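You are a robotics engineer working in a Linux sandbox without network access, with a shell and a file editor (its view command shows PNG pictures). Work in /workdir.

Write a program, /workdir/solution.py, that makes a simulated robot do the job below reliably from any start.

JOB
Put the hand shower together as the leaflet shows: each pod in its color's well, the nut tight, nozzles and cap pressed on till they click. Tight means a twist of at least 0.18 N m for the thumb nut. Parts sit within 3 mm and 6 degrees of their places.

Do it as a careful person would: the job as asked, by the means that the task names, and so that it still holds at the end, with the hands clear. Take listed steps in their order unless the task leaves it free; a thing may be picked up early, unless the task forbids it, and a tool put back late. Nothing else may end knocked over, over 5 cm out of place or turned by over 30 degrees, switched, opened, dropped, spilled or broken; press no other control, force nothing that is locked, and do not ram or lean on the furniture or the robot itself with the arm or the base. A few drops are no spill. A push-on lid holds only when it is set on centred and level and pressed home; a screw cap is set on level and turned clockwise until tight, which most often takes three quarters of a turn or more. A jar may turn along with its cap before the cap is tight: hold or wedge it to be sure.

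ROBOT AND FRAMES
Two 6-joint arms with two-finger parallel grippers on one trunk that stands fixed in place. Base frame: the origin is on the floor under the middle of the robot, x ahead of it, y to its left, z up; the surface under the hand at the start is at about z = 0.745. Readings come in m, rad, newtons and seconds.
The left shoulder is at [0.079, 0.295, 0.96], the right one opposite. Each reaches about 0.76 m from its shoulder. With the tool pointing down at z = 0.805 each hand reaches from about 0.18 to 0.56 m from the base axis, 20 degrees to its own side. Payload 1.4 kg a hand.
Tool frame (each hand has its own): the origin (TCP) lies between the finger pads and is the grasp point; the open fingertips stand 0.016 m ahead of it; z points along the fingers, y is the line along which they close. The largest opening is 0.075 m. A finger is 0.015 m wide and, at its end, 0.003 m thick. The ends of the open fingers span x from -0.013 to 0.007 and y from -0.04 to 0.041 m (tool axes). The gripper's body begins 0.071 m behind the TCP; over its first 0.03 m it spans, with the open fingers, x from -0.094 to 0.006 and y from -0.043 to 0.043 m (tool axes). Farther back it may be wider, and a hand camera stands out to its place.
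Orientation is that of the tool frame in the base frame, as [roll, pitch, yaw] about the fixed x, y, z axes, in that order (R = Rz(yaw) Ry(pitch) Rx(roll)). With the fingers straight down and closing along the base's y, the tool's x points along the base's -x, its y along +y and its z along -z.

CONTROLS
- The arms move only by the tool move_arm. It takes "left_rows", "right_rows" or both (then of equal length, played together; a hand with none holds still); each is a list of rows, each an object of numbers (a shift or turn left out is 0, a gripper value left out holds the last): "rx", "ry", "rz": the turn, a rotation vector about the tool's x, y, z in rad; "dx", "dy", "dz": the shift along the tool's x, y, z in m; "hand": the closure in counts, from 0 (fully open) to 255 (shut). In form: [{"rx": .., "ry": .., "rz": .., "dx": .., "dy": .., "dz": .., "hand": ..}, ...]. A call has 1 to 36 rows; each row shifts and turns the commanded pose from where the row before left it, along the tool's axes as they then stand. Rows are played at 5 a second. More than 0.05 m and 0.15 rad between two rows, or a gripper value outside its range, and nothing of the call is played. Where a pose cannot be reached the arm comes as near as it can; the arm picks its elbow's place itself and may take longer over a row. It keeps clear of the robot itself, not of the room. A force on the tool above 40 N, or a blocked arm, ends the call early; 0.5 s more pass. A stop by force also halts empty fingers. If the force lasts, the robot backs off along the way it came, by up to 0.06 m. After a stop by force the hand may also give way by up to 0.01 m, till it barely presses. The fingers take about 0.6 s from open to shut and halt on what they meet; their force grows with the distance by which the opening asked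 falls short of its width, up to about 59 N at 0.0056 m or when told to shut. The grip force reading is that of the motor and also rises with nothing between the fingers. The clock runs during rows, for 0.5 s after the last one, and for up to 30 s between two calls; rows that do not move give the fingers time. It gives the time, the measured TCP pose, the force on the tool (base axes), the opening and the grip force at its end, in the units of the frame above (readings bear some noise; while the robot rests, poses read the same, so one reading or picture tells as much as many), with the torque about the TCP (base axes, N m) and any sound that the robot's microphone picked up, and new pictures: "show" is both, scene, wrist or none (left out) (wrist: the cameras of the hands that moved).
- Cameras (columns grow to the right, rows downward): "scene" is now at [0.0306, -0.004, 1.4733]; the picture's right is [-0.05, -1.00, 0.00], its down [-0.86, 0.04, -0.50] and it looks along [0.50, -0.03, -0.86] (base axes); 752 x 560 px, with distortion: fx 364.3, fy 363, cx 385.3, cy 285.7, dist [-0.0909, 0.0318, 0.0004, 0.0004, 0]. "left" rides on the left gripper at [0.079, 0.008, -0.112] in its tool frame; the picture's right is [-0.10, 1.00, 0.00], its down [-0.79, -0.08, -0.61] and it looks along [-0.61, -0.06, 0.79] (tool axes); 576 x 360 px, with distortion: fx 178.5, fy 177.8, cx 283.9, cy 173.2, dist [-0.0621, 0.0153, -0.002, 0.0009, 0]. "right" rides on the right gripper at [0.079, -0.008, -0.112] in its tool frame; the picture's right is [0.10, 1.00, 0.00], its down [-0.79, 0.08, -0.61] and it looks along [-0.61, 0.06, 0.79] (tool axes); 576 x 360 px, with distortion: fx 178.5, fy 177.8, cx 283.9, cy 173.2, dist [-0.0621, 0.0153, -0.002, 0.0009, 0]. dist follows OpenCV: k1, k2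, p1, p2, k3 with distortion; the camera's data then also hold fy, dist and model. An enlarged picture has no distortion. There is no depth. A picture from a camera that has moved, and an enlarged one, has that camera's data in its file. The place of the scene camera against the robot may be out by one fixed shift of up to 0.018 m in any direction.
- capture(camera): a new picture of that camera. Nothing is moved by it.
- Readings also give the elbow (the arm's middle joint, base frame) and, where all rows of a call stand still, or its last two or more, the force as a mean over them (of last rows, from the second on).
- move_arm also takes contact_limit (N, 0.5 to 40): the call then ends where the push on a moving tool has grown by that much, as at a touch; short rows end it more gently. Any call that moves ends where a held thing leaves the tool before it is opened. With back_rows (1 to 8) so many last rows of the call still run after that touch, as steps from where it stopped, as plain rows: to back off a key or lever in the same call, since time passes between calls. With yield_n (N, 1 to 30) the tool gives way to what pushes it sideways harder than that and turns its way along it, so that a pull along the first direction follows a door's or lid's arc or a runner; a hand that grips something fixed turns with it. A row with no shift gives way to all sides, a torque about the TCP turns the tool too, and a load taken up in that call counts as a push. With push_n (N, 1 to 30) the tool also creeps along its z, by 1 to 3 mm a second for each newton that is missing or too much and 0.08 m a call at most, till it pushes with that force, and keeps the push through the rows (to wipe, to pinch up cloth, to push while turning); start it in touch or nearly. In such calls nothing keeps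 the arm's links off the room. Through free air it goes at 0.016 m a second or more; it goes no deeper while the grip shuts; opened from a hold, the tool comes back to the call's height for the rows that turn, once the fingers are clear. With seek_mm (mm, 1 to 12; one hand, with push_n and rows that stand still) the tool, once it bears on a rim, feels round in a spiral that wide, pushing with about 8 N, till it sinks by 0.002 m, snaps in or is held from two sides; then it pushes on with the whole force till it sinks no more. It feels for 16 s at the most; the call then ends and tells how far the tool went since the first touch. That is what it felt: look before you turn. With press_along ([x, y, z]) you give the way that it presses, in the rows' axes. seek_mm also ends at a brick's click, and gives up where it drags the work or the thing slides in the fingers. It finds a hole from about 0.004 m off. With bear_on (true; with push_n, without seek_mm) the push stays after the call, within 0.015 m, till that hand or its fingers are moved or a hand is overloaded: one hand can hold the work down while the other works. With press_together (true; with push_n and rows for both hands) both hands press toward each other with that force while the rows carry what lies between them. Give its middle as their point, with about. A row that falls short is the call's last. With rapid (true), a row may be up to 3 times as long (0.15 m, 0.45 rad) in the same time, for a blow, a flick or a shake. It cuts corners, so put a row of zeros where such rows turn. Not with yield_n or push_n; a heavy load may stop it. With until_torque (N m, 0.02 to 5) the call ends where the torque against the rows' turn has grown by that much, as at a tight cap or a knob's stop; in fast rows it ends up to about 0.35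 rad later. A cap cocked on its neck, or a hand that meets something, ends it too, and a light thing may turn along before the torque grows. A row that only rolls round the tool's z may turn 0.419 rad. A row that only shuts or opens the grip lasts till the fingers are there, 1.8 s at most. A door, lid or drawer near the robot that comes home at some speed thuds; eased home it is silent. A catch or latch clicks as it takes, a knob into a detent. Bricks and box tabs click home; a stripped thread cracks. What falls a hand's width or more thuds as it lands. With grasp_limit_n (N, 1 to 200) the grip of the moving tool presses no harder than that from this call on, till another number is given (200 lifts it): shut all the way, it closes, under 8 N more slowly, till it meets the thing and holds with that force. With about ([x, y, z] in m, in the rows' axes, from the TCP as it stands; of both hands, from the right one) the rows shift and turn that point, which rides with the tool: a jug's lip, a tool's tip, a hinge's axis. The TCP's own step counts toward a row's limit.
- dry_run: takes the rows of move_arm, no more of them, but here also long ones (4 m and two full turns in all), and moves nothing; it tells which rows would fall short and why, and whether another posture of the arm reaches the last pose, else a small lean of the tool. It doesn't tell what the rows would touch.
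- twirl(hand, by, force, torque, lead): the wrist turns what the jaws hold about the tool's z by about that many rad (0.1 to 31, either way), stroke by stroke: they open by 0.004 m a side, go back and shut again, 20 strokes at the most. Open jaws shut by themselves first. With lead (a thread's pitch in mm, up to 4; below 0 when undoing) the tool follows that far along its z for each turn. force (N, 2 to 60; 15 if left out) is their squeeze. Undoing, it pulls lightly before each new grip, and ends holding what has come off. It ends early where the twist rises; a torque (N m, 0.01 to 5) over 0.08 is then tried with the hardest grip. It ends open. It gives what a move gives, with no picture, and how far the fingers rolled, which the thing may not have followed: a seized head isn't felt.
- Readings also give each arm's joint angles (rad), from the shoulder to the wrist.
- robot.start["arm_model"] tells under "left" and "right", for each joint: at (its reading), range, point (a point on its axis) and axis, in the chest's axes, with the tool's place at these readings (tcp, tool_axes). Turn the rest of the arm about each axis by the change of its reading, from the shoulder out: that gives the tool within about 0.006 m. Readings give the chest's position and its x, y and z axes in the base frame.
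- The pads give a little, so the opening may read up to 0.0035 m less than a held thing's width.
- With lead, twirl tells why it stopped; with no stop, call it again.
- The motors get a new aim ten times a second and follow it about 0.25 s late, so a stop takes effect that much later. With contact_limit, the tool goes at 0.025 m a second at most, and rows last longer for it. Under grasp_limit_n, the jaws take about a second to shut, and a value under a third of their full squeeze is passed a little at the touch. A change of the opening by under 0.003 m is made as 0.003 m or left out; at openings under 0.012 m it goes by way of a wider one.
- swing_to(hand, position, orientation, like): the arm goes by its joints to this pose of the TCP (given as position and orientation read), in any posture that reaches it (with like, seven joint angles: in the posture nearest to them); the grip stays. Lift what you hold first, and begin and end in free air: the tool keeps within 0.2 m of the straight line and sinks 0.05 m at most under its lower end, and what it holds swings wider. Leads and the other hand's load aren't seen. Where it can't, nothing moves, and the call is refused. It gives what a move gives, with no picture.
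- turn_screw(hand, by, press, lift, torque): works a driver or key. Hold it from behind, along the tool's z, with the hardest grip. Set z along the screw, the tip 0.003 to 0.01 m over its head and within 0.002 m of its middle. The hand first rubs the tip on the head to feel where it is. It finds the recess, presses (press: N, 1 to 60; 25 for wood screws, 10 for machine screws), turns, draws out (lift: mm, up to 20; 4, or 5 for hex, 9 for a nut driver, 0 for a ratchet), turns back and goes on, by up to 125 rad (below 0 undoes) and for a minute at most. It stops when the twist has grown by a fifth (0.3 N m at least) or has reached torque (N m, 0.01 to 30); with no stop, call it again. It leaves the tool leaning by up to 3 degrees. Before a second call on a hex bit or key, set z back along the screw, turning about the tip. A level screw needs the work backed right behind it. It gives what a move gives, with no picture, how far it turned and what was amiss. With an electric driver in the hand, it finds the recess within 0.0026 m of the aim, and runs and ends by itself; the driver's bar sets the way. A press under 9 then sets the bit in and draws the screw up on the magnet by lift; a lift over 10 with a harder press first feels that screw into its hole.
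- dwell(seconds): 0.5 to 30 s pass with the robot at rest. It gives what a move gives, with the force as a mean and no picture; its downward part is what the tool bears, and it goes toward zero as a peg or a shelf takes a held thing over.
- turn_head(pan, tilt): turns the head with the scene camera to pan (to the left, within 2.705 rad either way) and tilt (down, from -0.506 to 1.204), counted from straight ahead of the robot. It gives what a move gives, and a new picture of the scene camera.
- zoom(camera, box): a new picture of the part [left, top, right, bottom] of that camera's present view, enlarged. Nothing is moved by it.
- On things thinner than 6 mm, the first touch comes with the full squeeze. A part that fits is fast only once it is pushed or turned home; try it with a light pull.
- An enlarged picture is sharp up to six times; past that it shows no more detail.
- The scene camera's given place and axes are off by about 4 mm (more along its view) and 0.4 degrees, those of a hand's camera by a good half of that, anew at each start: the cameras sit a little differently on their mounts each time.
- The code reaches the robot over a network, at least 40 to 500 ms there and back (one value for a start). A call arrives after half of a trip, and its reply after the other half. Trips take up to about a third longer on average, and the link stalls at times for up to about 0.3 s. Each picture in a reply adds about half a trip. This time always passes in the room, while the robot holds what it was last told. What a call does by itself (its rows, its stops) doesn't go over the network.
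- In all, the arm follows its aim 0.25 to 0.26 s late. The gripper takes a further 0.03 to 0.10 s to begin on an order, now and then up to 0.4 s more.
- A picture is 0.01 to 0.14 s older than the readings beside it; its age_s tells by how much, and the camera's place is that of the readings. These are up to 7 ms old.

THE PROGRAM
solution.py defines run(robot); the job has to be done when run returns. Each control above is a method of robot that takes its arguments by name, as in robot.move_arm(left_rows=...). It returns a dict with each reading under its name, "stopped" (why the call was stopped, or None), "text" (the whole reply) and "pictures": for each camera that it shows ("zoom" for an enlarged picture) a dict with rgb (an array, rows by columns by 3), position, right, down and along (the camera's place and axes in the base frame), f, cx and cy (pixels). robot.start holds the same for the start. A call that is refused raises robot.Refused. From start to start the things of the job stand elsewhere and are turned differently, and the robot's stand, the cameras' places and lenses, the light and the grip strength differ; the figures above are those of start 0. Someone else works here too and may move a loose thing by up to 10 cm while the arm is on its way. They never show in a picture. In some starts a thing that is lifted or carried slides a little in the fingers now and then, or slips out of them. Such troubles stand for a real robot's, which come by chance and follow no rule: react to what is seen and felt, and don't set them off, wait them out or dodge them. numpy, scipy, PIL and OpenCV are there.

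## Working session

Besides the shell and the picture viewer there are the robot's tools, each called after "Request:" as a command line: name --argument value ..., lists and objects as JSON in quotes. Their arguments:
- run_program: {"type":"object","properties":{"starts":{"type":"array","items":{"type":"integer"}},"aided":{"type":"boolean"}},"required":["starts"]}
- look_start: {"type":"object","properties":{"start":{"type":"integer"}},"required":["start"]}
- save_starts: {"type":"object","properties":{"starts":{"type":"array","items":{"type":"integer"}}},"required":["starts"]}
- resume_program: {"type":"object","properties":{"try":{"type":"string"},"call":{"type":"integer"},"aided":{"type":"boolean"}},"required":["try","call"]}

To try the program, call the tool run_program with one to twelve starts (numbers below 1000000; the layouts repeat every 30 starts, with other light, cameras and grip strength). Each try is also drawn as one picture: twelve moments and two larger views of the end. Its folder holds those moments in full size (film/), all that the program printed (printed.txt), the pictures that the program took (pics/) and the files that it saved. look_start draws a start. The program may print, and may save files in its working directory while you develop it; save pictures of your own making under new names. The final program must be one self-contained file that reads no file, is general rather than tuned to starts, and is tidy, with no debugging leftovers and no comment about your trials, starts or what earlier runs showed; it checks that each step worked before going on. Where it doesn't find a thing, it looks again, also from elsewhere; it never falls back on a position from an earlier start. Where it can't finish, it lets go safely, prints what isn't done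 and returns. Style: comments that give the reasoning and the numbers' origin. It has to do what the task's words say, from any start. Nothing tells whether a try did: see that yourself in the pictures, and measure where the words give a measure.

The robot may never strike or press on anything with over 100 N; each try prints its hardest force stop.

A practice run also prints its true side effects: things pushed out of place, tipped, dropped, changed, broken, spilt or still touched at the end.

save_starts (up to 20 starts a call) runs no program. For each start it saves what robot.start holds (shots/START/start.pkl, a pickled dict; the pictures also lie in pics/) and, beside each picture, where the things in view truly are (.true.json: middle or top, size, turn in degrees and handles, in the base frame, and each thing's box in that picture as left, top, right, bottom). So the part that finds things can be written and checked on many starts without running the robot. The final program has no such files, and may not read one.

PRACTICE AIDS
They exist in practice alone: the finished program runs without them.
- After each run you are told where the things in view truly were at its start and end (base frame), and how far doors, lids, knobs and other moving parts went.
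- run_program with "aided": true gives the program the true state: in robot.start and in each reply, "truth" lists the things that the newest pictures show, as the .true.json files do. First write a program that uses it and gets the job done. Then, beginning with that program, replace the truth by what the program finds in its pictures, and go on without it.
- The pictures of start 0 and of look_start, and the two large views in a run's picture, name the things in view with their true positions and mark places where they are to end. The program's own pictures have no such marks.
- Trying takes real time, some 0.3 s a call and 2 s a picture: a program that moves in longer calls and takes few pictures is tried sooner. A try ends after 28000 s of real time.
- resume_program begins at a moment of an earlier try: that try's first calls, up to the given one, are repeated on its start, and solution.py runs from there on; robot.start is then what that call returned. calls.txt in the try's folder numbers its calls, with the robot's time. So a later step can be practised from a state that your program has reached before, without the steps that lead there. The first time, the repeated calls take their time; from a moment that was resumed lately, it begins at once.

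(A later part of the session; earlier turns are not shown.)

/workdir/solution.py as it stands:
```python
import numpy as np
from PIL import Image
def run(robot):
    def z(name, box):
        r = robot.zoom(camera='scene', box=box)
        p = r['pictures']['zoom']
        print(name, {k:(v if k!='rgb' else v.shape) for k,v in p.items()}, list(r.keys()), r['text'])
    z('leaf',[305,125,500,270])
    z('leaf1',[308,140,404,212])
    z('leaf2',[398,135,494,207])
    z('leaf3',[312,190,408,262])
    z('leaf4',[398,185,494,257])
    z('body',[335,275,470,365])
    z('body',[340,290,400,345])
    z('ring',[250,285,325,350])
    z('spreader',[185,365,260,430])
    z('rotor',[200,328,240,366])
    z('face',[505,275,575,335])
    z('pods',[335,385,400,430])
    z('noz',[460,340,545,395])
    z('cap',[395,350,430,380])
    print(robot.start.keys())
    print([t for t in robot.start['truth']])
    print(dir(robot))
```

Request:
run_program --starts '[4]' --aided true

```text
start 4: the program ran to its end; ended at 2 s after 14 calls; force stops 0; side effects: none; picture: runs/004_start4/film.png
truly, at the start (base frame, m): hand shower body middle [0.559, -0.088, 0.783], turned -96.0 degrees; white filter pod middle [0.447, 0.175, 0.758], turned 75.0 degrees; black filter pod middle [0.347, -0.023, 0.758], turned 151.0 degrees; orange filter pod middle [0.366, 0.034, 0.758], turned 61.0 degrees; spacer ring middle [0.576, 0.172, 0.754], turned -127.0 degrees; spreader plate middle [0.4, 0.288, 0.754], turned -154.0 degrees; rotor middle [0.515, 0.309, 0.752], turned -78.0 degrees; face plate middle [0.571, -0.405, 0.76], turned -28.0 degrees; spray nozzle middle [0.42, 0.083, 0.754], turned -26.0 degrees; spray nozzle middle [0.393, -0.257, 0.754], turned -145.0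 degrees; spray nozzle middle [0.4, -0.206, 0.754], turned 70.0 degrees; spray nozzle middle [0.406, -0.332, 0.754], turned 138.0 degrees; thumb nut middle [0.456, -0.246, 0.754], turned 124.0 degrees; center cap middle [0.443, -0.094, 0.752], turned 124.0 degrees; glass shade middle [0.42, -0.695, 0.775], turned -73.0 degrees
truly, at the end (base frame, m): hand shower body middle [0.559, -0.088, 0.783], turned -96.0 degrees; white filter pod middle [0.447, 0.175, 0.758], turned 75.0 degrees; black filter pod middle [0.347, -0.023, 0.758], turned 151.0 degrees; orange filter pod middle [0.366, 0.034, 0.758], turned 61.0 degrees; spacer ring middle [0.576, 0.172, 0.754], turned -127.0 degrees; spreader plate middle [0.4, 0.288, 0.754], turned -154.0 degrees; rotor middle [0.515, 0.309, 0.752], turned -78.0 degrees; face plate middle [0.571, -0.405, 0.76], turned -28.0 degrees; spray nozzle middle [0.42, 0.083, 0.754], turned -26.0 degrees; spray nozzle middle [0.393, -0.257, 0.754], turned -145.0 degrees; spray nozzle middle [0.4, -0.206, 0.754], turned 70.0 degrees; spray nozzle middle [0.406, -0.332, 0.754], turned 138.0 degrees; thumb nut middle [0.456, -0.246, 0.754], turned 124.0 degrees; center cap middle [0.443, -0.094, 0.752], turned 124.0 degrees; glass shade middle [0.42, -0.695, 0.775], turned -73.0 degrees
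 [0.745, 0.821]}, {'name': 'white filter pod', 'centre': [0.447, 0.175, 0.758], 'size': [0.028, 0.028, 0.026], 'yaw': 75.0, 'tilt': 0, 'foot_top_z': [0.745, 0.771]}, {'name': 'black filter pod', 'centre': [0.347, -0.023, 0.758], 'size': [0.028, 0.028, 0.026], 'yaw': 151.0, 'tilt': 0, 'foot_top_z': [0.745, 0.771]}, {'name': 'orange filter pod', 'centre': [0.366, 0.034, 0.758], 'size': [0.028, 0.028, 0.026], 'yaw': 61.0, 'tilt': 0, 'foot_top_z': [0.745, 0.771]}, {'name': 'spacer ring', 'centre': [0.576, 0.172, 0.754], 'size': [0.109, 0.109, 0.019], 'yaw': -127.0, 'tilt': 0, 'foot_top_z': [0.745, 0.764]}, {'name': 'spreader plate', 'centre': [0.4, 0.288, 0.754], 'size': [0.086, 0.086, 0.017], 'yaw': -154.0, 'tilt': 0, 'foot_top_z': [0.745, 0.762]}, {'name': 'rotor', 'centre': [0.515, 0.309, 0.752], 'size': [0.046, 0.046, 0.014], 'yaw': -78.0, 'tilt': 0, 'foot_top_z': [0.745, 0.758]}, {'name': 'face plate', 'centre': [0.571, -0.405, 0.76], 'size': [0.11, 0.11, 0.03], 'yaw': -28.0, 'tilt': 0, 'foot_top_z': [0.745, 0.775]}, {'name': 'spray nozzle', 'centre': [0.42, 0.083, 0.754], 'size': [0.022, 0.022, 0.017], 'yaw': -26.0, 'tilt': 0, 'foot_top_z': [0.745, 0.762]}, {'name': 'spray nozzle', 'centre': [0.393, -0.257, 0.754], 'size': [0.022, 0.022, 0.017], 'yaw': -145.0, 'tilt': 0, 'foot_top_z': [0.745, 0.762]}, {'name': 'spray nozzle', 'centre': [0.4, -0.206, 0.754], 'size': [0.022, 0.022, 0.017], 'yaw': 70.0, 'tilt': 0, 'foot_top_z': [0.745, 0.762]}, {'name': 'spray nozzle', 'centre': [0.406, -0.332, 0.754], 'size': [0.022, 0.022, 0.017], 'yaw': 138.0, 'tilt': 0, 'foot_top_z': [0.745, 0.762]}, {'name': 'thumb nut', 'centre': [0.456, -0.246, 0.754], 'size': [0.027, 0.027, 0.018], 'yaw': 124.0, 'tilt': 0, 'foot_top_z': [0.745, 0.763]}, {'name': 'center cap', 'centre': [0.443, -0.094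, 0.752], 'size': [0.025, 0.025, 0.015], 'yaw': 124.0, 'tilt': 0, 'foot_top_z': [0.745, 0.76]}, {'name': 'glass shade', 'centre': [0.42, -0.695, 0.775], 'size': [0.155, 0.134, 0.06], 'yaw': -73.0, 'tilt': 0, 'foot_top_z': [0.745, 0.805]}]
['Refused', '__class__', '__delattr__', '__dict__', '__dir__', '__doc__', '__eq__', '__firstlineno__', '__format__', '__ge__', '__getattr__', '__getattribute__', '__getstate__', '__gt__', '__hash__', '__init__', '__init_subclass__', '__le__', '__lt__', '__module__', '__ne__', '__new__', '__reduce__', '__reduce_ex__', '__repr__', '__setattr__', '__sizeof__', '__static_attributes__', '__str__', '__subclasshook__', '__weakref__', '_answer', '_n', 'start']
```

```bash
cd /workdir; head -c 3000 runs/004_start4/printed.txt; ls runs/004_start4/pics; cat runs/004_start4/calls.txt
```

```text
leaf {'position': array([ 0.0435, -0.0068,  1.4879]), 'right': array([-0.0747, -0.9972,  0.    ]), 'down': array([-0.76  ,  0.057 , -0.6474]), 'along': array([ 0.6456, -0.0484, -0.7621]), 'f': 1516.2, 'cx': 309.4, 'cy': 620.1, 'age_s': 0.029, 'rgb': (561, 752, 3)} ['stopped', 'text', '3.77 times; it has an f, cx and cy of its own', 'truth', 'pictures'] 3.77 times; it has an f, cx and cy of its own
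leaf1 {'position': array([ 0.0435, -0.0068,  1.4879]), 'right': array([-0.0747, -0.9972,  0.    ]), 'down': array([-0.76  ,  0.057 , -0.6474]), 'along': array([ 0.6456, -0.0484, -0.7621]), 'f': 3039.6, 'cx': 600.8, 'cy': 1120.9, 'age_s': 0.033, 'rgb': (561, 752, 3)} ['stopped', 'text', '7.55 times; it has an f, cx and cy of its own', 'truth', 'pictures'] 7.55 times; it has an f, cx and cy of its own
leaf2 {'position': array([ 0.0435, -0.0068,  1.4879]), 'right': array([-0.0747, -0.9972,  0.    ]), 'down': array([-0.76  ,  0.057 , -0.6474]), 'along': array([ 0.6456, -0.0484, -0.7621]), 'f': 3014.5, 'cx': -86.3, 'cy': 1153.9, 'age_s': 0.028, 'rgb': (561, 752, 3)} ['stopped', 'text', '7.49 times; it has an f, cx and cy of its own', 'truth', 'pictures'] 7.49 times; it has an f, cx and cy of its own
leaf3 {'position': array([ 0.0435, -0.0068,  1.4879]), 'right': array([-0.0747, -0.9972,  0.    ]), 'down': array([-0.76  ,  0.057 , -0.6474]), 'along': array([ 0.6456, -0.0484, -0.7621]), 'f': 3090.9, 'cx': 572.1, 'cy': 743.4, 'age_s': 0.022, 'rgb': (561, 752, 3)} ['stopped', 'text', '7.68 times; it has an f, cx and cy of its own', 'truth', 'pictures'] 7.68 times; it has an f, cx and cy of its own
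leaf4 {'position': array([ 0.0435, -0.0068,  1.4879]), 'right': array([-0.0747, -0.9972,  0.    ]), 'down': array([-0.76  ,  0.057 , -0.6474]), 'along': array([ 0.6456, -0.0484, -0.7621]), 'f': 3072.4, 'cx': -92.1, 'cy': 780.6, 'age_s': 0.049, 'rgb': (561, 752, 3)} ['stopped', 'text', '7.63 times; it has an f, cx and cy of its own', 'truth', 'pictures'] 7.63 times; it has an f, cx and cy of its own
body {'position': array([ 0.0435, -0.0068,  1.4879]), 'right': array([-0.0747, -0.9972,  0.    ]), 'down': array([-0.76  ,  0.057 , -0.6474]), 'along': array([ 0.6456, -0.0484, -0.7621]), 'f': 2228.2, 'cx': 279.8, 'cy': 88.4, 'age_s': 0.033, 'rgb': (561, 752, 3)} ['stopped', 'text', '5.53 times; it has an f, cx and cy of its own', 'truth', 'pictures'] 5.53 times; it has an f, cx and cy of its own
body {'position': array([ 0.0435, -0.0068,  1.4879]), 'right': array([-0.0747, -0.9972,  0.    ]), 'down': array([-0.76  ,  0.057 , -0.6474]), 'along': array([ 0.6456, -0.0484, -0.7621]), 'f': 4080.2, 'cx': 531.7, 'cy': -43.8, 'age_s': 0.04, 'rgb': (561, 752, 3)} ['stopped', 'text', '10.13 times; it has an f, cx and cy of its own', 'truth', 'pictures'] 10.13 times; it has an f, cx and cy of its own
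ring {'position': array([ 0.0435, -0.0068,  1.4879]), 'right': array([-0.0747, -0.9972,  0.    ]), 'down': array([-0.76  ,  0.057 , -0.6474]), 'along': array([ 0.6456, -0.0484, -0.7621]),000_left.json
000_left.png
000_right.json
000_right.png
000_scene.json
000_scene.png
001_zoom.json
001_zoom.png
002_zoom.json
002_zoom.png
003_zoom.json
003_zoom.png
004_zoom.json
004_zoom.png
005_zoom.json
005_zoom.png
006_zoom.json
006_zoom.png
007_zoom.json
007_zoom.png
008_zoom.json
008_zoom.png
009_zoom.json
009_zoom.png
010_zoom.json
010_zoom.png
011_zoom.json
011_zoom.png
012_zoom.json
012_zoom.png
013_zoom.json
013_zoom.png
014_zoom.json
014_zoom.png
1 0.1 s zoom
2 0.2 s zoom
3 0.4 s zoom
4 0.6 s zoom
5 0.7 s zoom
6 0.9 s zoom
7 1.0 s zoom
8 1.1 s zoom
9 1.3 s zoom
10 1.5 s zoom
11 1.6 s zoom
12 1.8 s zoom
13 2.0 s zoom
14 2.1 s zoom
```

View /workdir/runs/004_start4/film.png

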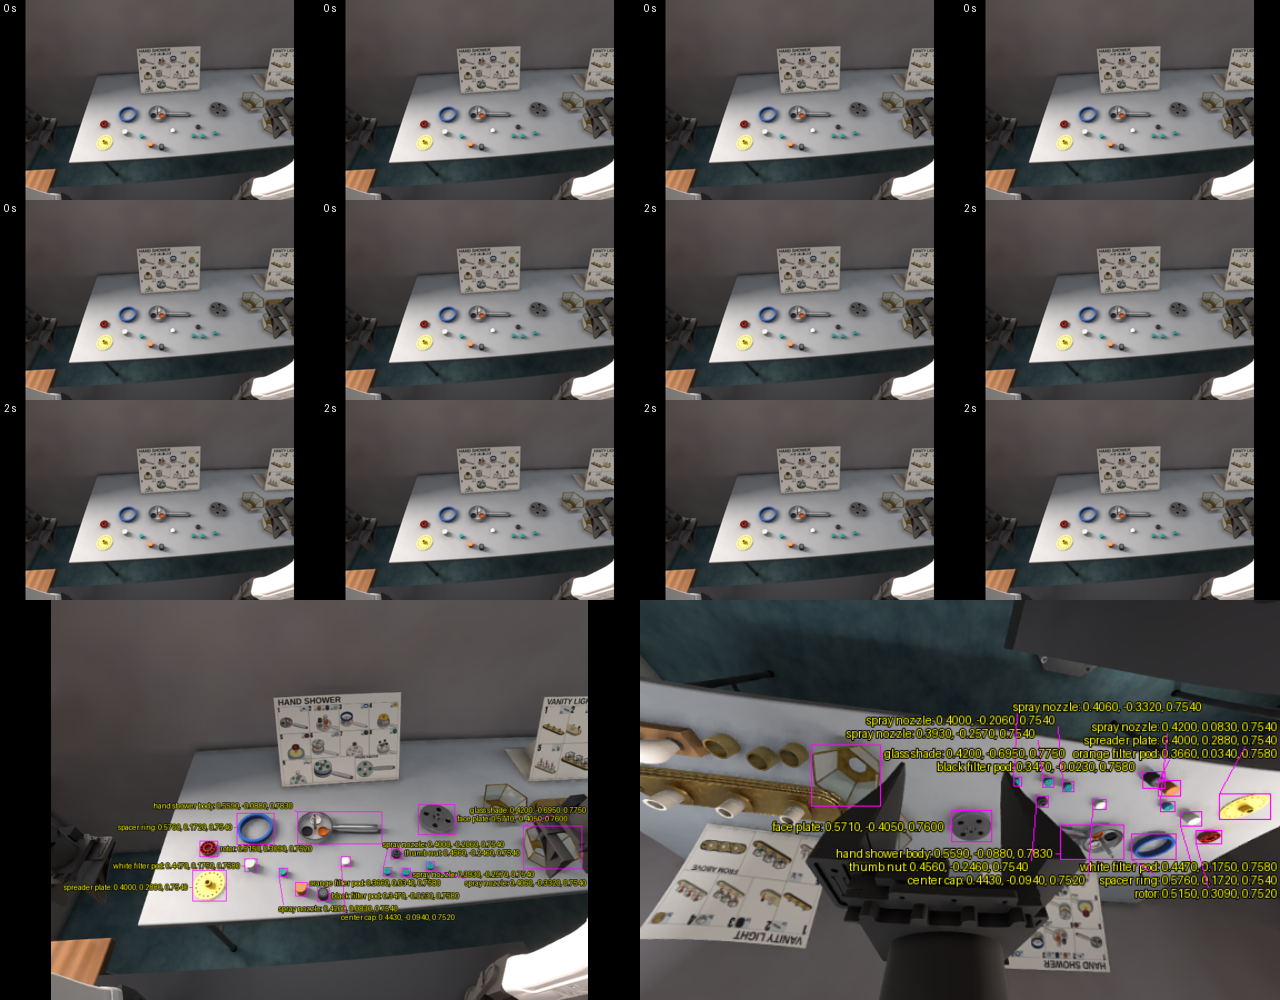

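View /workdir/runs/004_start4/pics/001_zoom.png

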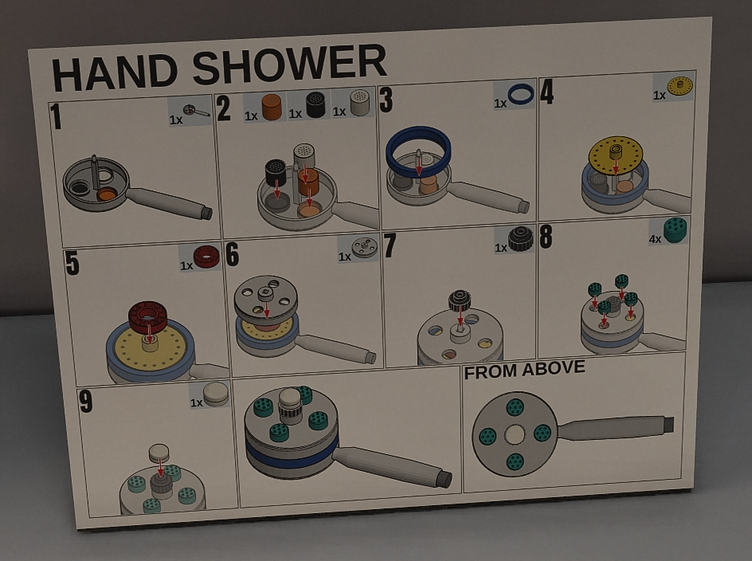

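```bash
cd /workdir; cat > mont.py <<'EOF'
import sys
from PIL import Image, ImageDraw
def mont(files,out,cols,scale=1.0,crop=None):
    ims=[Image.open(f).convert('RGB') for f in files]
    if crop: ims=[i.crop(crop) for i in ims]
    ims=[i.resize((int(i.width*scale),int(i.height*scale)),Image.LANCZOS) for i in ims]
    w=max(i.width for i in ims);h=max(i.height for i in ims)
    rows=(len(ims)+cols-1)//cols
    W=Image.new('RGB',(w*cols,h*rows))
    d=ImageDraw.Draw(W)
    for k,(i,f) in enumerate(zip(ims,files)):
        W.paste(i,(w*(k%cols),h*(k//cols)))
        d.text((w*(k%cols)+3,h*(k//cols)+2),f.split('/')[-1],fill=(255,0,255))
    W.save(out)
if __name__=='__main__':
    mont(sys.argv[4:],sys.argv[1],int(sys.argv[2]),float(sys.argv[3]))
EOF
python3 mont.py v/a.png 2 1 runs/004_start4/pics/00[2-5]_zoom.png; python3 mont.py v/b.png 3 0.8 runs/004_start4/pics/00[6-9]_zoom.png runs/004_start4/pics/01*_zoom.png
```

```text
(no output)
```

View /workdir/v/a.png

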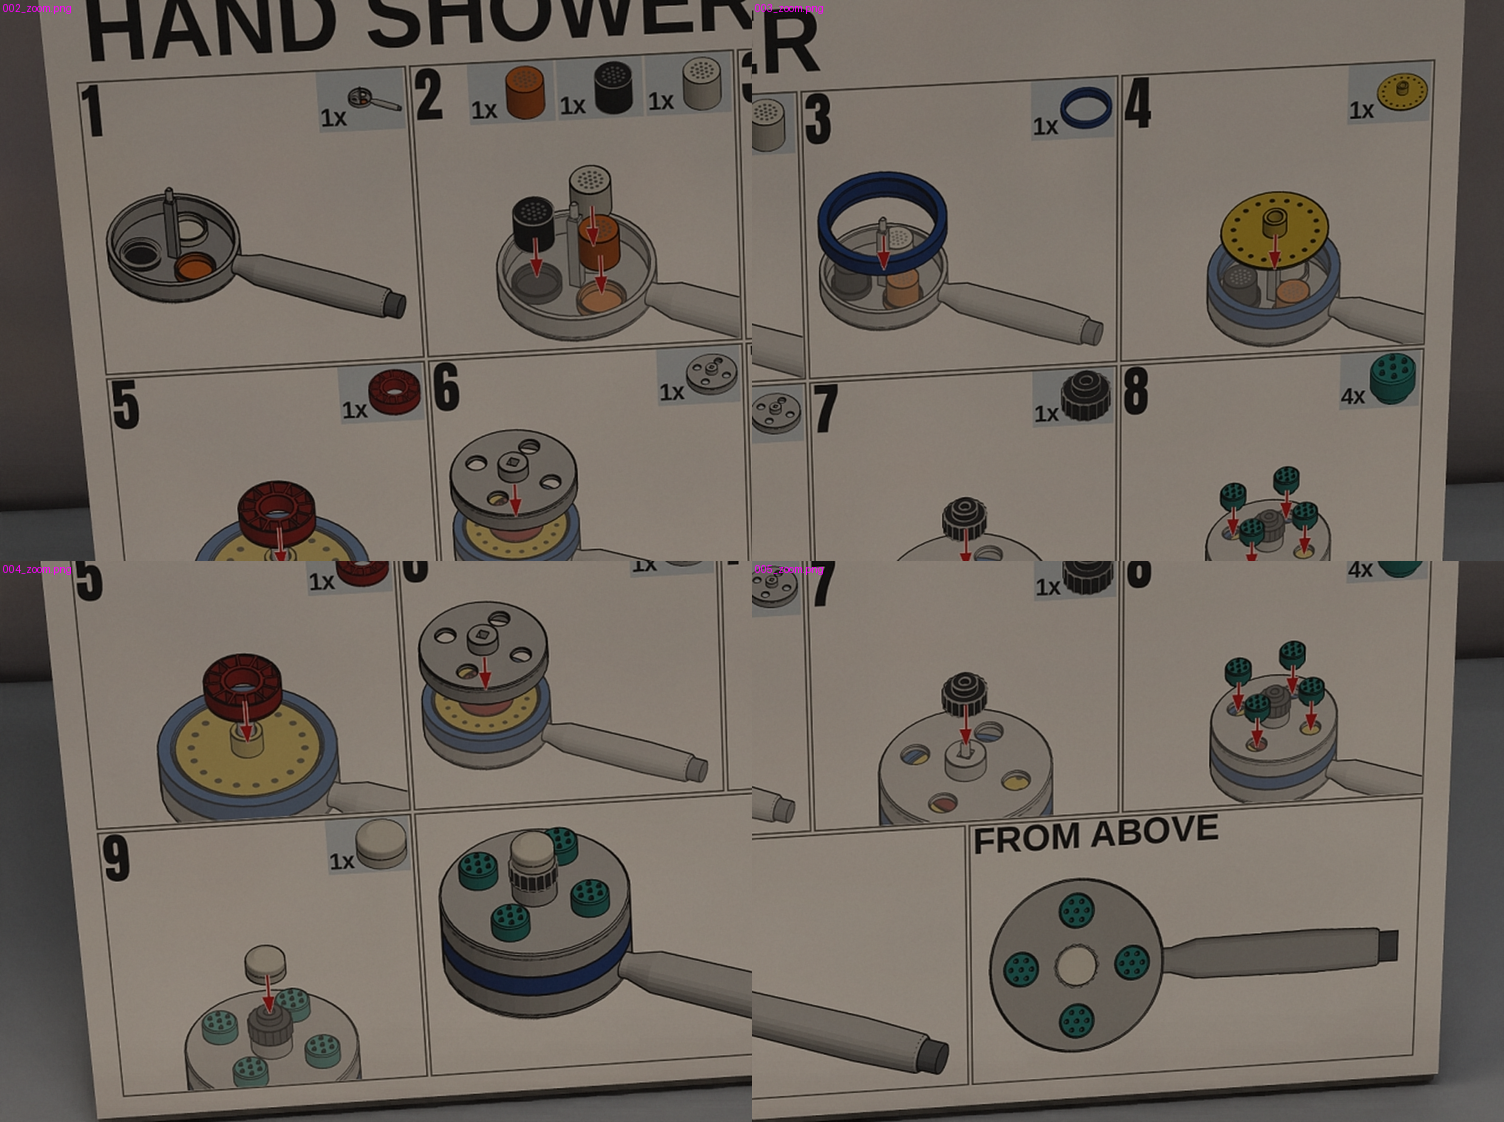

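View /workdir/v/b.png

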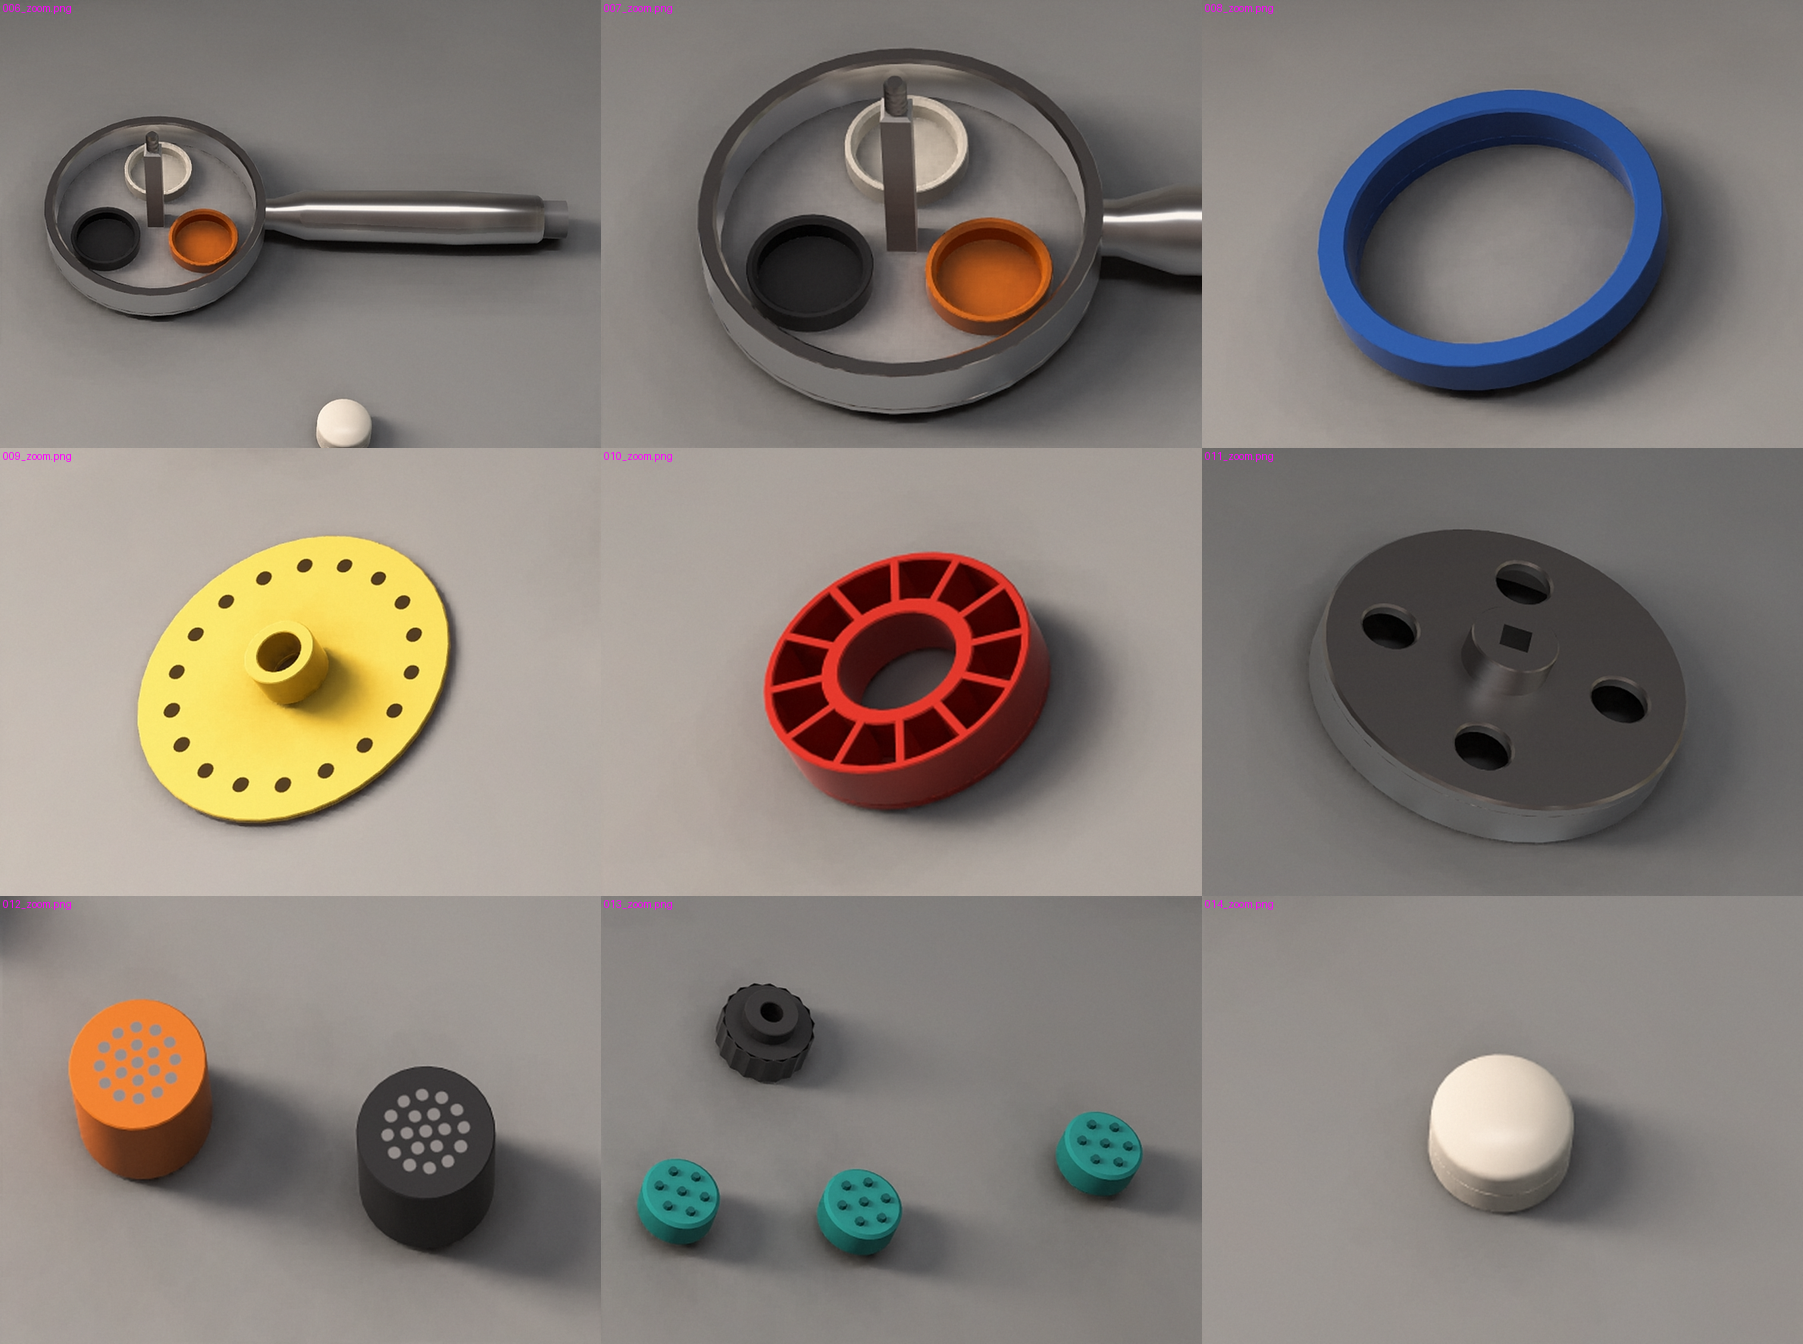

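```bash
cd /workdir; cat > kin.py <<'EOF'
import numpy as np, pickle
from scipy.spatial.transform import Rotation as Rot
from scipy.optimize import least_squares
s=pickle.load(open('shots/0/start.pkl','rb'))
class K:
    def __init__(s_,m,chest):
        s_.idx=[0,1,3,4,5,6]
        s_.at=np.array(m['at'])[s_.idx]; s_.rng=np.array(m['range'])[s_.idx]
        s_.pt=np.array(m['point'])[s_.idx]+chest; s_.ax=np.array(m['axis'])[s_.idx]
        s_.ax/=np.linalg.norm(s_.ax,axis=1)[:,None]
        s_.tcp=np.array(m['tcp'])+chest; s_.R=np.array(m['tool_axes']).T
    def fk(s_,q):
        p=s_.tcp.copy();R=s_.R.copy()
        for i in range(5,-1,-1):
            Q=Rot.from_rotvec(s_.ax[i]*(q[i]-s_.at[i])).as_matrix()
            p=Q@(p-s_.pt[i])+s_.pt[i];R=Q@R
        return p,R
    def ik(s_,p,R,q0=None):
        def f(q):
            a,B=s_.fk(q)
            return np.r_[a-p,0.2*Rot.from_matrix(B@R.T).as_rotvec()]
        r=least_squares(f,s_.at if q0 is None else q0,bounds=(s_.rng[:,0],s_.rng[:,1]))
        return r.x,np.linalg.norm(r.fun)
KL=K(s['arm_model']['left'],np.array(s['chest position']));KR=K(s['arm_model']['right'],np.array(s['chest position']))
if __name__=='__main__':
    D=np.diag([-1.,1,-1])
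    for z in (0.755,0.78,0.82,0.86,0.90,0.95):
      for tilt in (0,10,20,30,45,60):
        R=Rot.from_euler('y',-tilt,degrees=True).as_matrix()@D
        ok=[r for r in np.arange(0.10,0.85,0.01) if KR.ik(np.array([0.06+r,-0.3,z]),R)[1]<5e-4]
        print(z,tilt,(round(ok[0],2),round(ok[-1],2)) if ok else None, np.round(KR.ik(np.array([0.06+ok[-1],-0.3,z]),R)[0],2))
EOF
python3 kin.py
```

```text
0.755 0 (np.float64(0.1), np.float64(0.49)) [-0.    1.44  0.37  1.34  1.57  0.  ]
0.755 10 (np.float64(0.1), np.float64(0.53)) [-0.    1.39  0.46  1.12  1.57  0.  ]
0.755 20 (np.float64(0.14), np.float64(0.57)) [-0.    1.35  0.54  0.9   1.57  0.  ]
0.755 30 (np.float64(0.19), np.float64(0.61)) [-0.    1.35  0.59  0.68  1.57  0.  ]
0.755 45 (np.float64(0.25), np.float64(0.67)) [-0.    1.44  0.52  0.39  1.57  0.  ]
0.755 60 (np.float64(0.32), np.float64(0.72)) [-0.    1.63  0.3   0.16  1.57  0.  ]
0.78 0 (np.float64(0.1), np.float64(0.48)) [-0.    1.27  0.61  1.26  1.57  0.  ]
0.78 10 (np.float64(0.1), np.float64(0.53)) [-0.    1.4   0.34  1.23  1.57  0.  ]
0.78 20 (np.float64(0.12), np.float64(0.57)) [-0.    1.34  0.47  0.98  1.57  0.  ]
0.78 30 (np.float64(0.17), np.float64(0.61)) [-0.    1.33  0.54  0.75  1.57  0.  ]
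0.78 45 (np.float64(0.25), np.float64(0.67)) [-0.    1.4   0.51  0.45  1.57  0.  ]
0.78 60 (np.float64(0.29), np.float64(0.72)) [-0.    1.53  0.41  0.15  1.57  0.  ]
0.82 0 (np.float64(0.1), np.float64(0.48)) [-0.    1.28  0.43  1.43  1.57  0.  ]
0.82 10 (np.float64(0.1), np.float64(0.52)) [-0.    1.25  0.49  1.24  1.57  0.  ]
0.82 20 (np.float64(0.1), np.float64(0.56)) [-0.    1.21  0.57  1.01  1.57  0.  ]
0.82 30 (np.float64(0.1), np.float64(0.61)) [-0.    1.36  0.31  0.95  1.57  0.  ]
0.82 45 (np.float64(0.22), np.float64(0.67)) [-0.    1.38  0.39  0.59  1.57  0.  ]
0.82 60 (np.float64(0.29), np.float64(0.72)) [-0.    1.45  0.42  0.23  1.57  0.  ]
0.86 0 (np.float64(0.1), np.float64(0.47)) [-0.    1.19  0.44  1.5   1.57  0.  ]
0.86 10 (np.float64(0.1), np.float64(0.51)) [-0.    1.17  0.49  1.32  1.57  0.  ]
0.86 20 (np.float64(0.1), np.float64(0.55)) [-0.    1.13  0.57  1.09  1.57  0.  ]
0.86 30 (np.float64(0.1), np.float64(0.6)) [-0.    1.24  0.39  0.98  1.57  0.  ]
0.86 45 (np.float64(0.13), np.float64(0.66)) [-0.    1.24  0.52  0.6   1.57  0.  ]
0.86 60 (np.float64(0.27), np.float64(0.71)) [-0.    1.27  0.61  0.21  1.57  0.  ]
0.9 0 (np.float64(0.1), np.float64(0.45)) [-0.    1.02  0.62  1.5   1.57  0.  ]
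0.9 10 (np.float64(0.1), np.float64(0.5)) [-0.    1.16  0.33  1.48  1.57  0.  ]
0.9 20 (np.float64(0.1), np.float64(0.54)) [-0.    1.09  0.49  1.21  1.57  0.  ]
0.9 30 (np.float64(0.1), np.float64(0.59)) [-0.    1.24  0.24  1.14  1.57  0.  ]
0.9 45 (np.float64(0.11), np.float64(0.65)) [-0.    1.15  0.52  0.68  1.57  0.  ]
0.9 60 (np.float64(0.18), np.float64(0.71)) [-0.    1.28  0.45  0.37  1.57  0.  ]
0.95 0 (np.float64(0.1), np.float64(0.41)) [-0.    0.78  0.86  1.5   1.57  0.  ]
0.95 10 (np.float64(0.1), np.float64(0.47)) [-0.    0.93  0.58  1.46  1.57  0.  ]
0.95 20 (np.float64(0.1), np.float64(0.52)) [-0.    1.01  0.43  1.35  1.57  0.  ]
0.95 30 (np.float64(0.1), np.float64(0.56)) [-0.    0.95  0.59  1.07  1.57  0.  ]
0.95 45 (np.float64(0.1), np.float64(0.63)) [-0.    1.02  0.59  0.75  1.57  0.  ]
0.95 60 (np.float64(0.16), np.float64(0.7)) [-0.    1.23  0.33  0.53  1.57  0.  ]
```

```bash
cd /workdir; mkdir -p src; cat > src/xlib.py <<'EOF'
import numpy as np, time, pickle
from scipy.spatial.transform import Rotation as Rot
np.set_printoptions(precision=4, suppress=True, linewidth=200)
DOWN=np.diag([-1.,1,-1])
def rz(a): return Rot.from_euler('z',a).as_matrix()
def ry(a): return Rot.from_euler('y',a).as_matrix()
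def pose(r,h): return np.array(r[h+'_position']), Rot.from_euler('xyz',r[h+'_orientation']).as_matrix()
def rows_between(p0,R0,p1,R1,step=0.02,astep=0.1,n=None):
    rv=Rot.from_matrix(R0.T@R1).as_rotvec()
    n=n or max(1,int(np.ceil(max(np.linalg.norm(p1-p0)/step,np.linalg.norm(rv)/astep))))
    rows=[];R=R0
    for i in range(n):
        d=R.T@(p1-p0)/n
        rows.append(dict(dx=d[0],dy=d[1],dz=d[2],rx=rv[0]/n,ry=rv[1]/n,rz=rv[2]/n))
        R=R@Rot.from_rotvec(rv/n).as_matrix()
    return rows
EOF
cat src/xlib.py - > solution.py <<'EOF'
def run(robot):
    h='right'
    p=np.array([0.38,-0.10,0.90]);R=rz(0.5)@DOWN
    t=time.time()
    r=robot.swing_to(hand=h,position=list(p),orientation=list(Rot.from_matrix(R).as_euler('xyz')))
    print(r['text']); print(time.time()-t)
    def rep(tag,r):
        a,B=pose(r,h)
        print(tag,'t',r['clock'],'err mm',np.round((a-p)*1e3,1),'deg',np.round(np.degrees(Rot.from_matrix(B@R.T).as_rotvec()),2),'F',r[h+'_force'],r[h+'_wrist_torque'],r[h+'_joint angles'],r['stopped'],round(time.time()-t,1))
    rep('swing',r)
    for i in range(3):
        r=robot.move_arm(right_rows=[{}]); rep('zero',r)
    print(r['text'])
    for ax in range(3):
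        for s,k in ((1,6),(-1,9),(1,3)):
            for i in range(k):
                d=np.zeros(3);d[ax]=s*0.001
                r=robot.move_arm(right_rows=rows_between(p,R,p+d,R)); p=p+d
                rep(f'ax{ax} {s}',r)
    for d in ([0.03,0,0],[-0.03,0,0],[0,0.03,0],[0,-0.03,0],[0,0,-0.03],[0,0,0.03]):
        d=np.array(d)
        r=robot.move_arm(right_rows=rows_between(p,R,p+d,R,0.01)); p=p+d
        rep(f'big {d}',r)
        r=robot.dwell(seconds=2); rep('dwell',r)
EOF
```

```text
(no output)
```

Request:
run_program --starts '[4]'

```text
start 4: the program ran to its end; ended at 71 s after 70 calls; force stops 0; side effects: none; picture: runs/005_start4/film.png
truly, at the start (base frame, m): hand shower body middle [0.559, -0.088, 0.783], turned -96.0 degrees; white filter pod middle [0.447, 0.175, 0.758], turned 75.0 degrees; black filter pod middle [0.347, -0.023, 0.758], turned 151.0 degrees; orange filter pod middle [0.366, 0.034, 0.758], turned 61.0 degrees; spacer ring middle [0.576, 0.172, 0.754], turned -127.0 degrees; spreader plate middle [0.4, 0.288, 0.754], turned -154.0 degrees; rotor middle [0.515, 0.309, 0.752], turned -78.0 degrees; face plate middle [0.571, -0.405, 0.76], turned -28.0 degrees; spray nozzle middle [0.42, 0.083, 0.754], turned -26.0 degrees; spray nozzle middle [0.393, -0.257, 0.754], turned -145.0 degrees; spray nozzle middle [0.4, -0.206, 0.754], turned 70.0 degrees; spray nozzle middle [0.406, -0.332, 0.754], turned 138.0 degrees; thumb nut middle [0.456, -0.246, 0.754], turned 124.0 degrees; center cap middle [0.443, -0.094, 0.752], turned 124.0 degrees; glass shade middle [0.42, -0.695, 0.775], turned -73.0 degrees
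truly, at the end (base frame, m): hand shower body middle [0.559, -0.088, 0.783], turned -96.0 degrees; white filter pod middle [0.447, 0.175, 0.758], turned 75.0 degrees; black filter pod middle [0.347, -0.023, 0.758], turned 151.0 degrees; orange filter pod middle [0.366, 0.034, 0.758], turned 61.0 degrees; spacer ring middle [0.576, 0.172, 0.754], turned -127.0 degrees; spreader plate middle [0.4, 0.288, 0.754], turned -154.0 degrees; rotor middle [0.515, 0.309, 0.752], turned -78.0 degrees; face plate middle [0.571, -0.405, 0.76], turned -28.0 degrees; spray nozzle middle [0.42, 0.083, 0.754], turned -26.0 degrees; spray nozzle middle [0.393, -0.257, 0.754], turned -145.0 degrees; spray nozzle middle [0.4, -0.206, 0.754], turned 70.0 degrees; spray nozzle middle [0.406, -0.332, 0.754], turned 138.0 degrees; thumb nut middle [0.456, -0.246, 0.754], turned 124.0 degrees; center cap middle [0.443, -0.094, 0.752], turned 124.0 degrees
337, 1.19, 1.566, 0.058] None 66.2
ax2 1 t 46.0 err mm [0.  1.4 2.9] deg [ 0.34  0.05 -0.25] F [1.3, 1.1, 0.4] [-0.02, 0.03, 0.01] [0.553, 0.613, 0.0, 1.337, 1.19, 1.566, 0.058] None 68.3
ax2 1 t 46.8 err mm [0.  1.3 1.9] deg [ 0.34  0.05 -0.25] F [0.9, 0.7, 0.6] [-0.01, 0.02, -0.05] [0.553, 0.613, 0.0, 1.337, 1.19, 1.566, 0.058] None 69.5
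ax2 1 t 47.6 err mm [0.1 1.1 0.9] deg [ 0.34  0.05 -0.25] F [1.3, 1.3, 0.6] [-0.03, 0.03, 0.01] [0.552, 0.613, 0.0, 1.337, 1.19, 1.566, 0.058] None 70.6
big [0.03 0.   0.  ] t 49.0 err mm [-1.8  3.5  3.2] deg [ 0.8  -0.81 -0.54] F [-3.8, -2.0, -0.2] [0.05, -0.02, -0.06] [0.524, 0.703, 0.0, 1.175, 1.244, 1.567, 0.033] None 72.7
dwell t 51.6 err mm [-2.6  2.9  3.9] deg [ 0.66 -0.55 -0.36] F [-3.8, -2.1, -1.1] [0.02, -0.02, -0.04] [0.524, 0.705, 0.0, 1.169, 1.251, 1.567, 0.03] None 76.2
big [-0.03  0.    0.  ] t 53.0 err mm [ 0.8 -2.4 -4.8] deg [-0.59  1.51  0.15] F [3.6, 1.2, 0.1] [-0.03, 0.0, 0.04] [0.545, 0.642, 0.0, 1.319, 1.21, 1.566, 0.042] None 79.3
dwell t 55.5 err mm [ 1.1 -2.1 -5.9] deg [-0.54  1.41  0.15] F [3.7, 2.4, 0.4] [-0.01, 0.0, 0.02] [0.546, 0.641, 0.0, 1.323, 1.203, 1.566, 0.044] None 82.4
big [0.   0.03 0.  ] t 56.8 err mm [ 0.5 -1.8  3.5] deg [ 0.91 -0.87  0.38] F [-3.1, -3.1, -0.8] [0.02, -0.01, 0.04] [0.606, 0.656, 0.0, 1.251, 1.213, 1.566, 0.099] None 84.1
dwell t 59.3 err mm [-0.7 -2.4  3.3] deg [ 0.77 -0.49  0.15] F [-3.1, -2.8, -0.7] [-0.01, -0.03, 0.04] [0.606, 0.658, 0.0, 1.251, 1.218, 1.566, 0.103] None 88.1
big [ 0.   -0.03  0.  ] t 60.5 err mm [-3.5  1.6 -6.9] deg [-0.79  1.66 -0.77] F [3.2, 3.1, -0.4] [-0.01, 0.03, -0.06] [0.557, 0.641, 0.0, 1.33, 1.204, 1.566, 0.07] None 89.5
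dwell t 63.1 err mm [-2.7  1.9 -6.3] deg [-0.53  1.41 -0.54] F [3.4, 2.6, 0.2] [0.02, 0.04, -0.08] [0.557, 0.637, 0.0, 1.33, 1.201, 1.566, 0.066] None 92.3
big [ 0.    0.   -0.03] t 64.5 err mm [-1.6  2.   2.5] deg [ 0.04  0.35 -0.42] F [2.1, 0.7, 1.5] [0.01, 0.06, -0.02] [0.557, 0.637, 0.0, 1.412, 1.098, 1.566, 0.063] None 95.5
dwell t 67.2 err mm [-1.4  2.2  1.8] deg [ 0.07  0.3  -0.42] F [1.5, 1.7, 0.6] [-0.01, 0.06, -0.03] [0.557, 0.637, 0.0, 1.414, 1.093, 1.566, 0.063] None 98.9
big [0.   0.   0.03] t 68.5 err mm [ -2.7   1.1 -12.2] deg [-0.5   1.36 -0.48] F [0.6, 0.5, -0.1] [0.04, -0.04, 0.01] [0.555, 0.637, 0.0, 1.353, 1.175, 1.566, 0.063] None 101.0
dwell t 71.2 err mm [ -3.9   0.3 -11.4] deg [-0.74  1.55 -0.43] F [0.3, 0.1, -1.7] [0.06, -0.03, -0.02] [0.555, 0.637, 0.0, 1.353, 1.182, 1.566, 0.063] None 104.5
```

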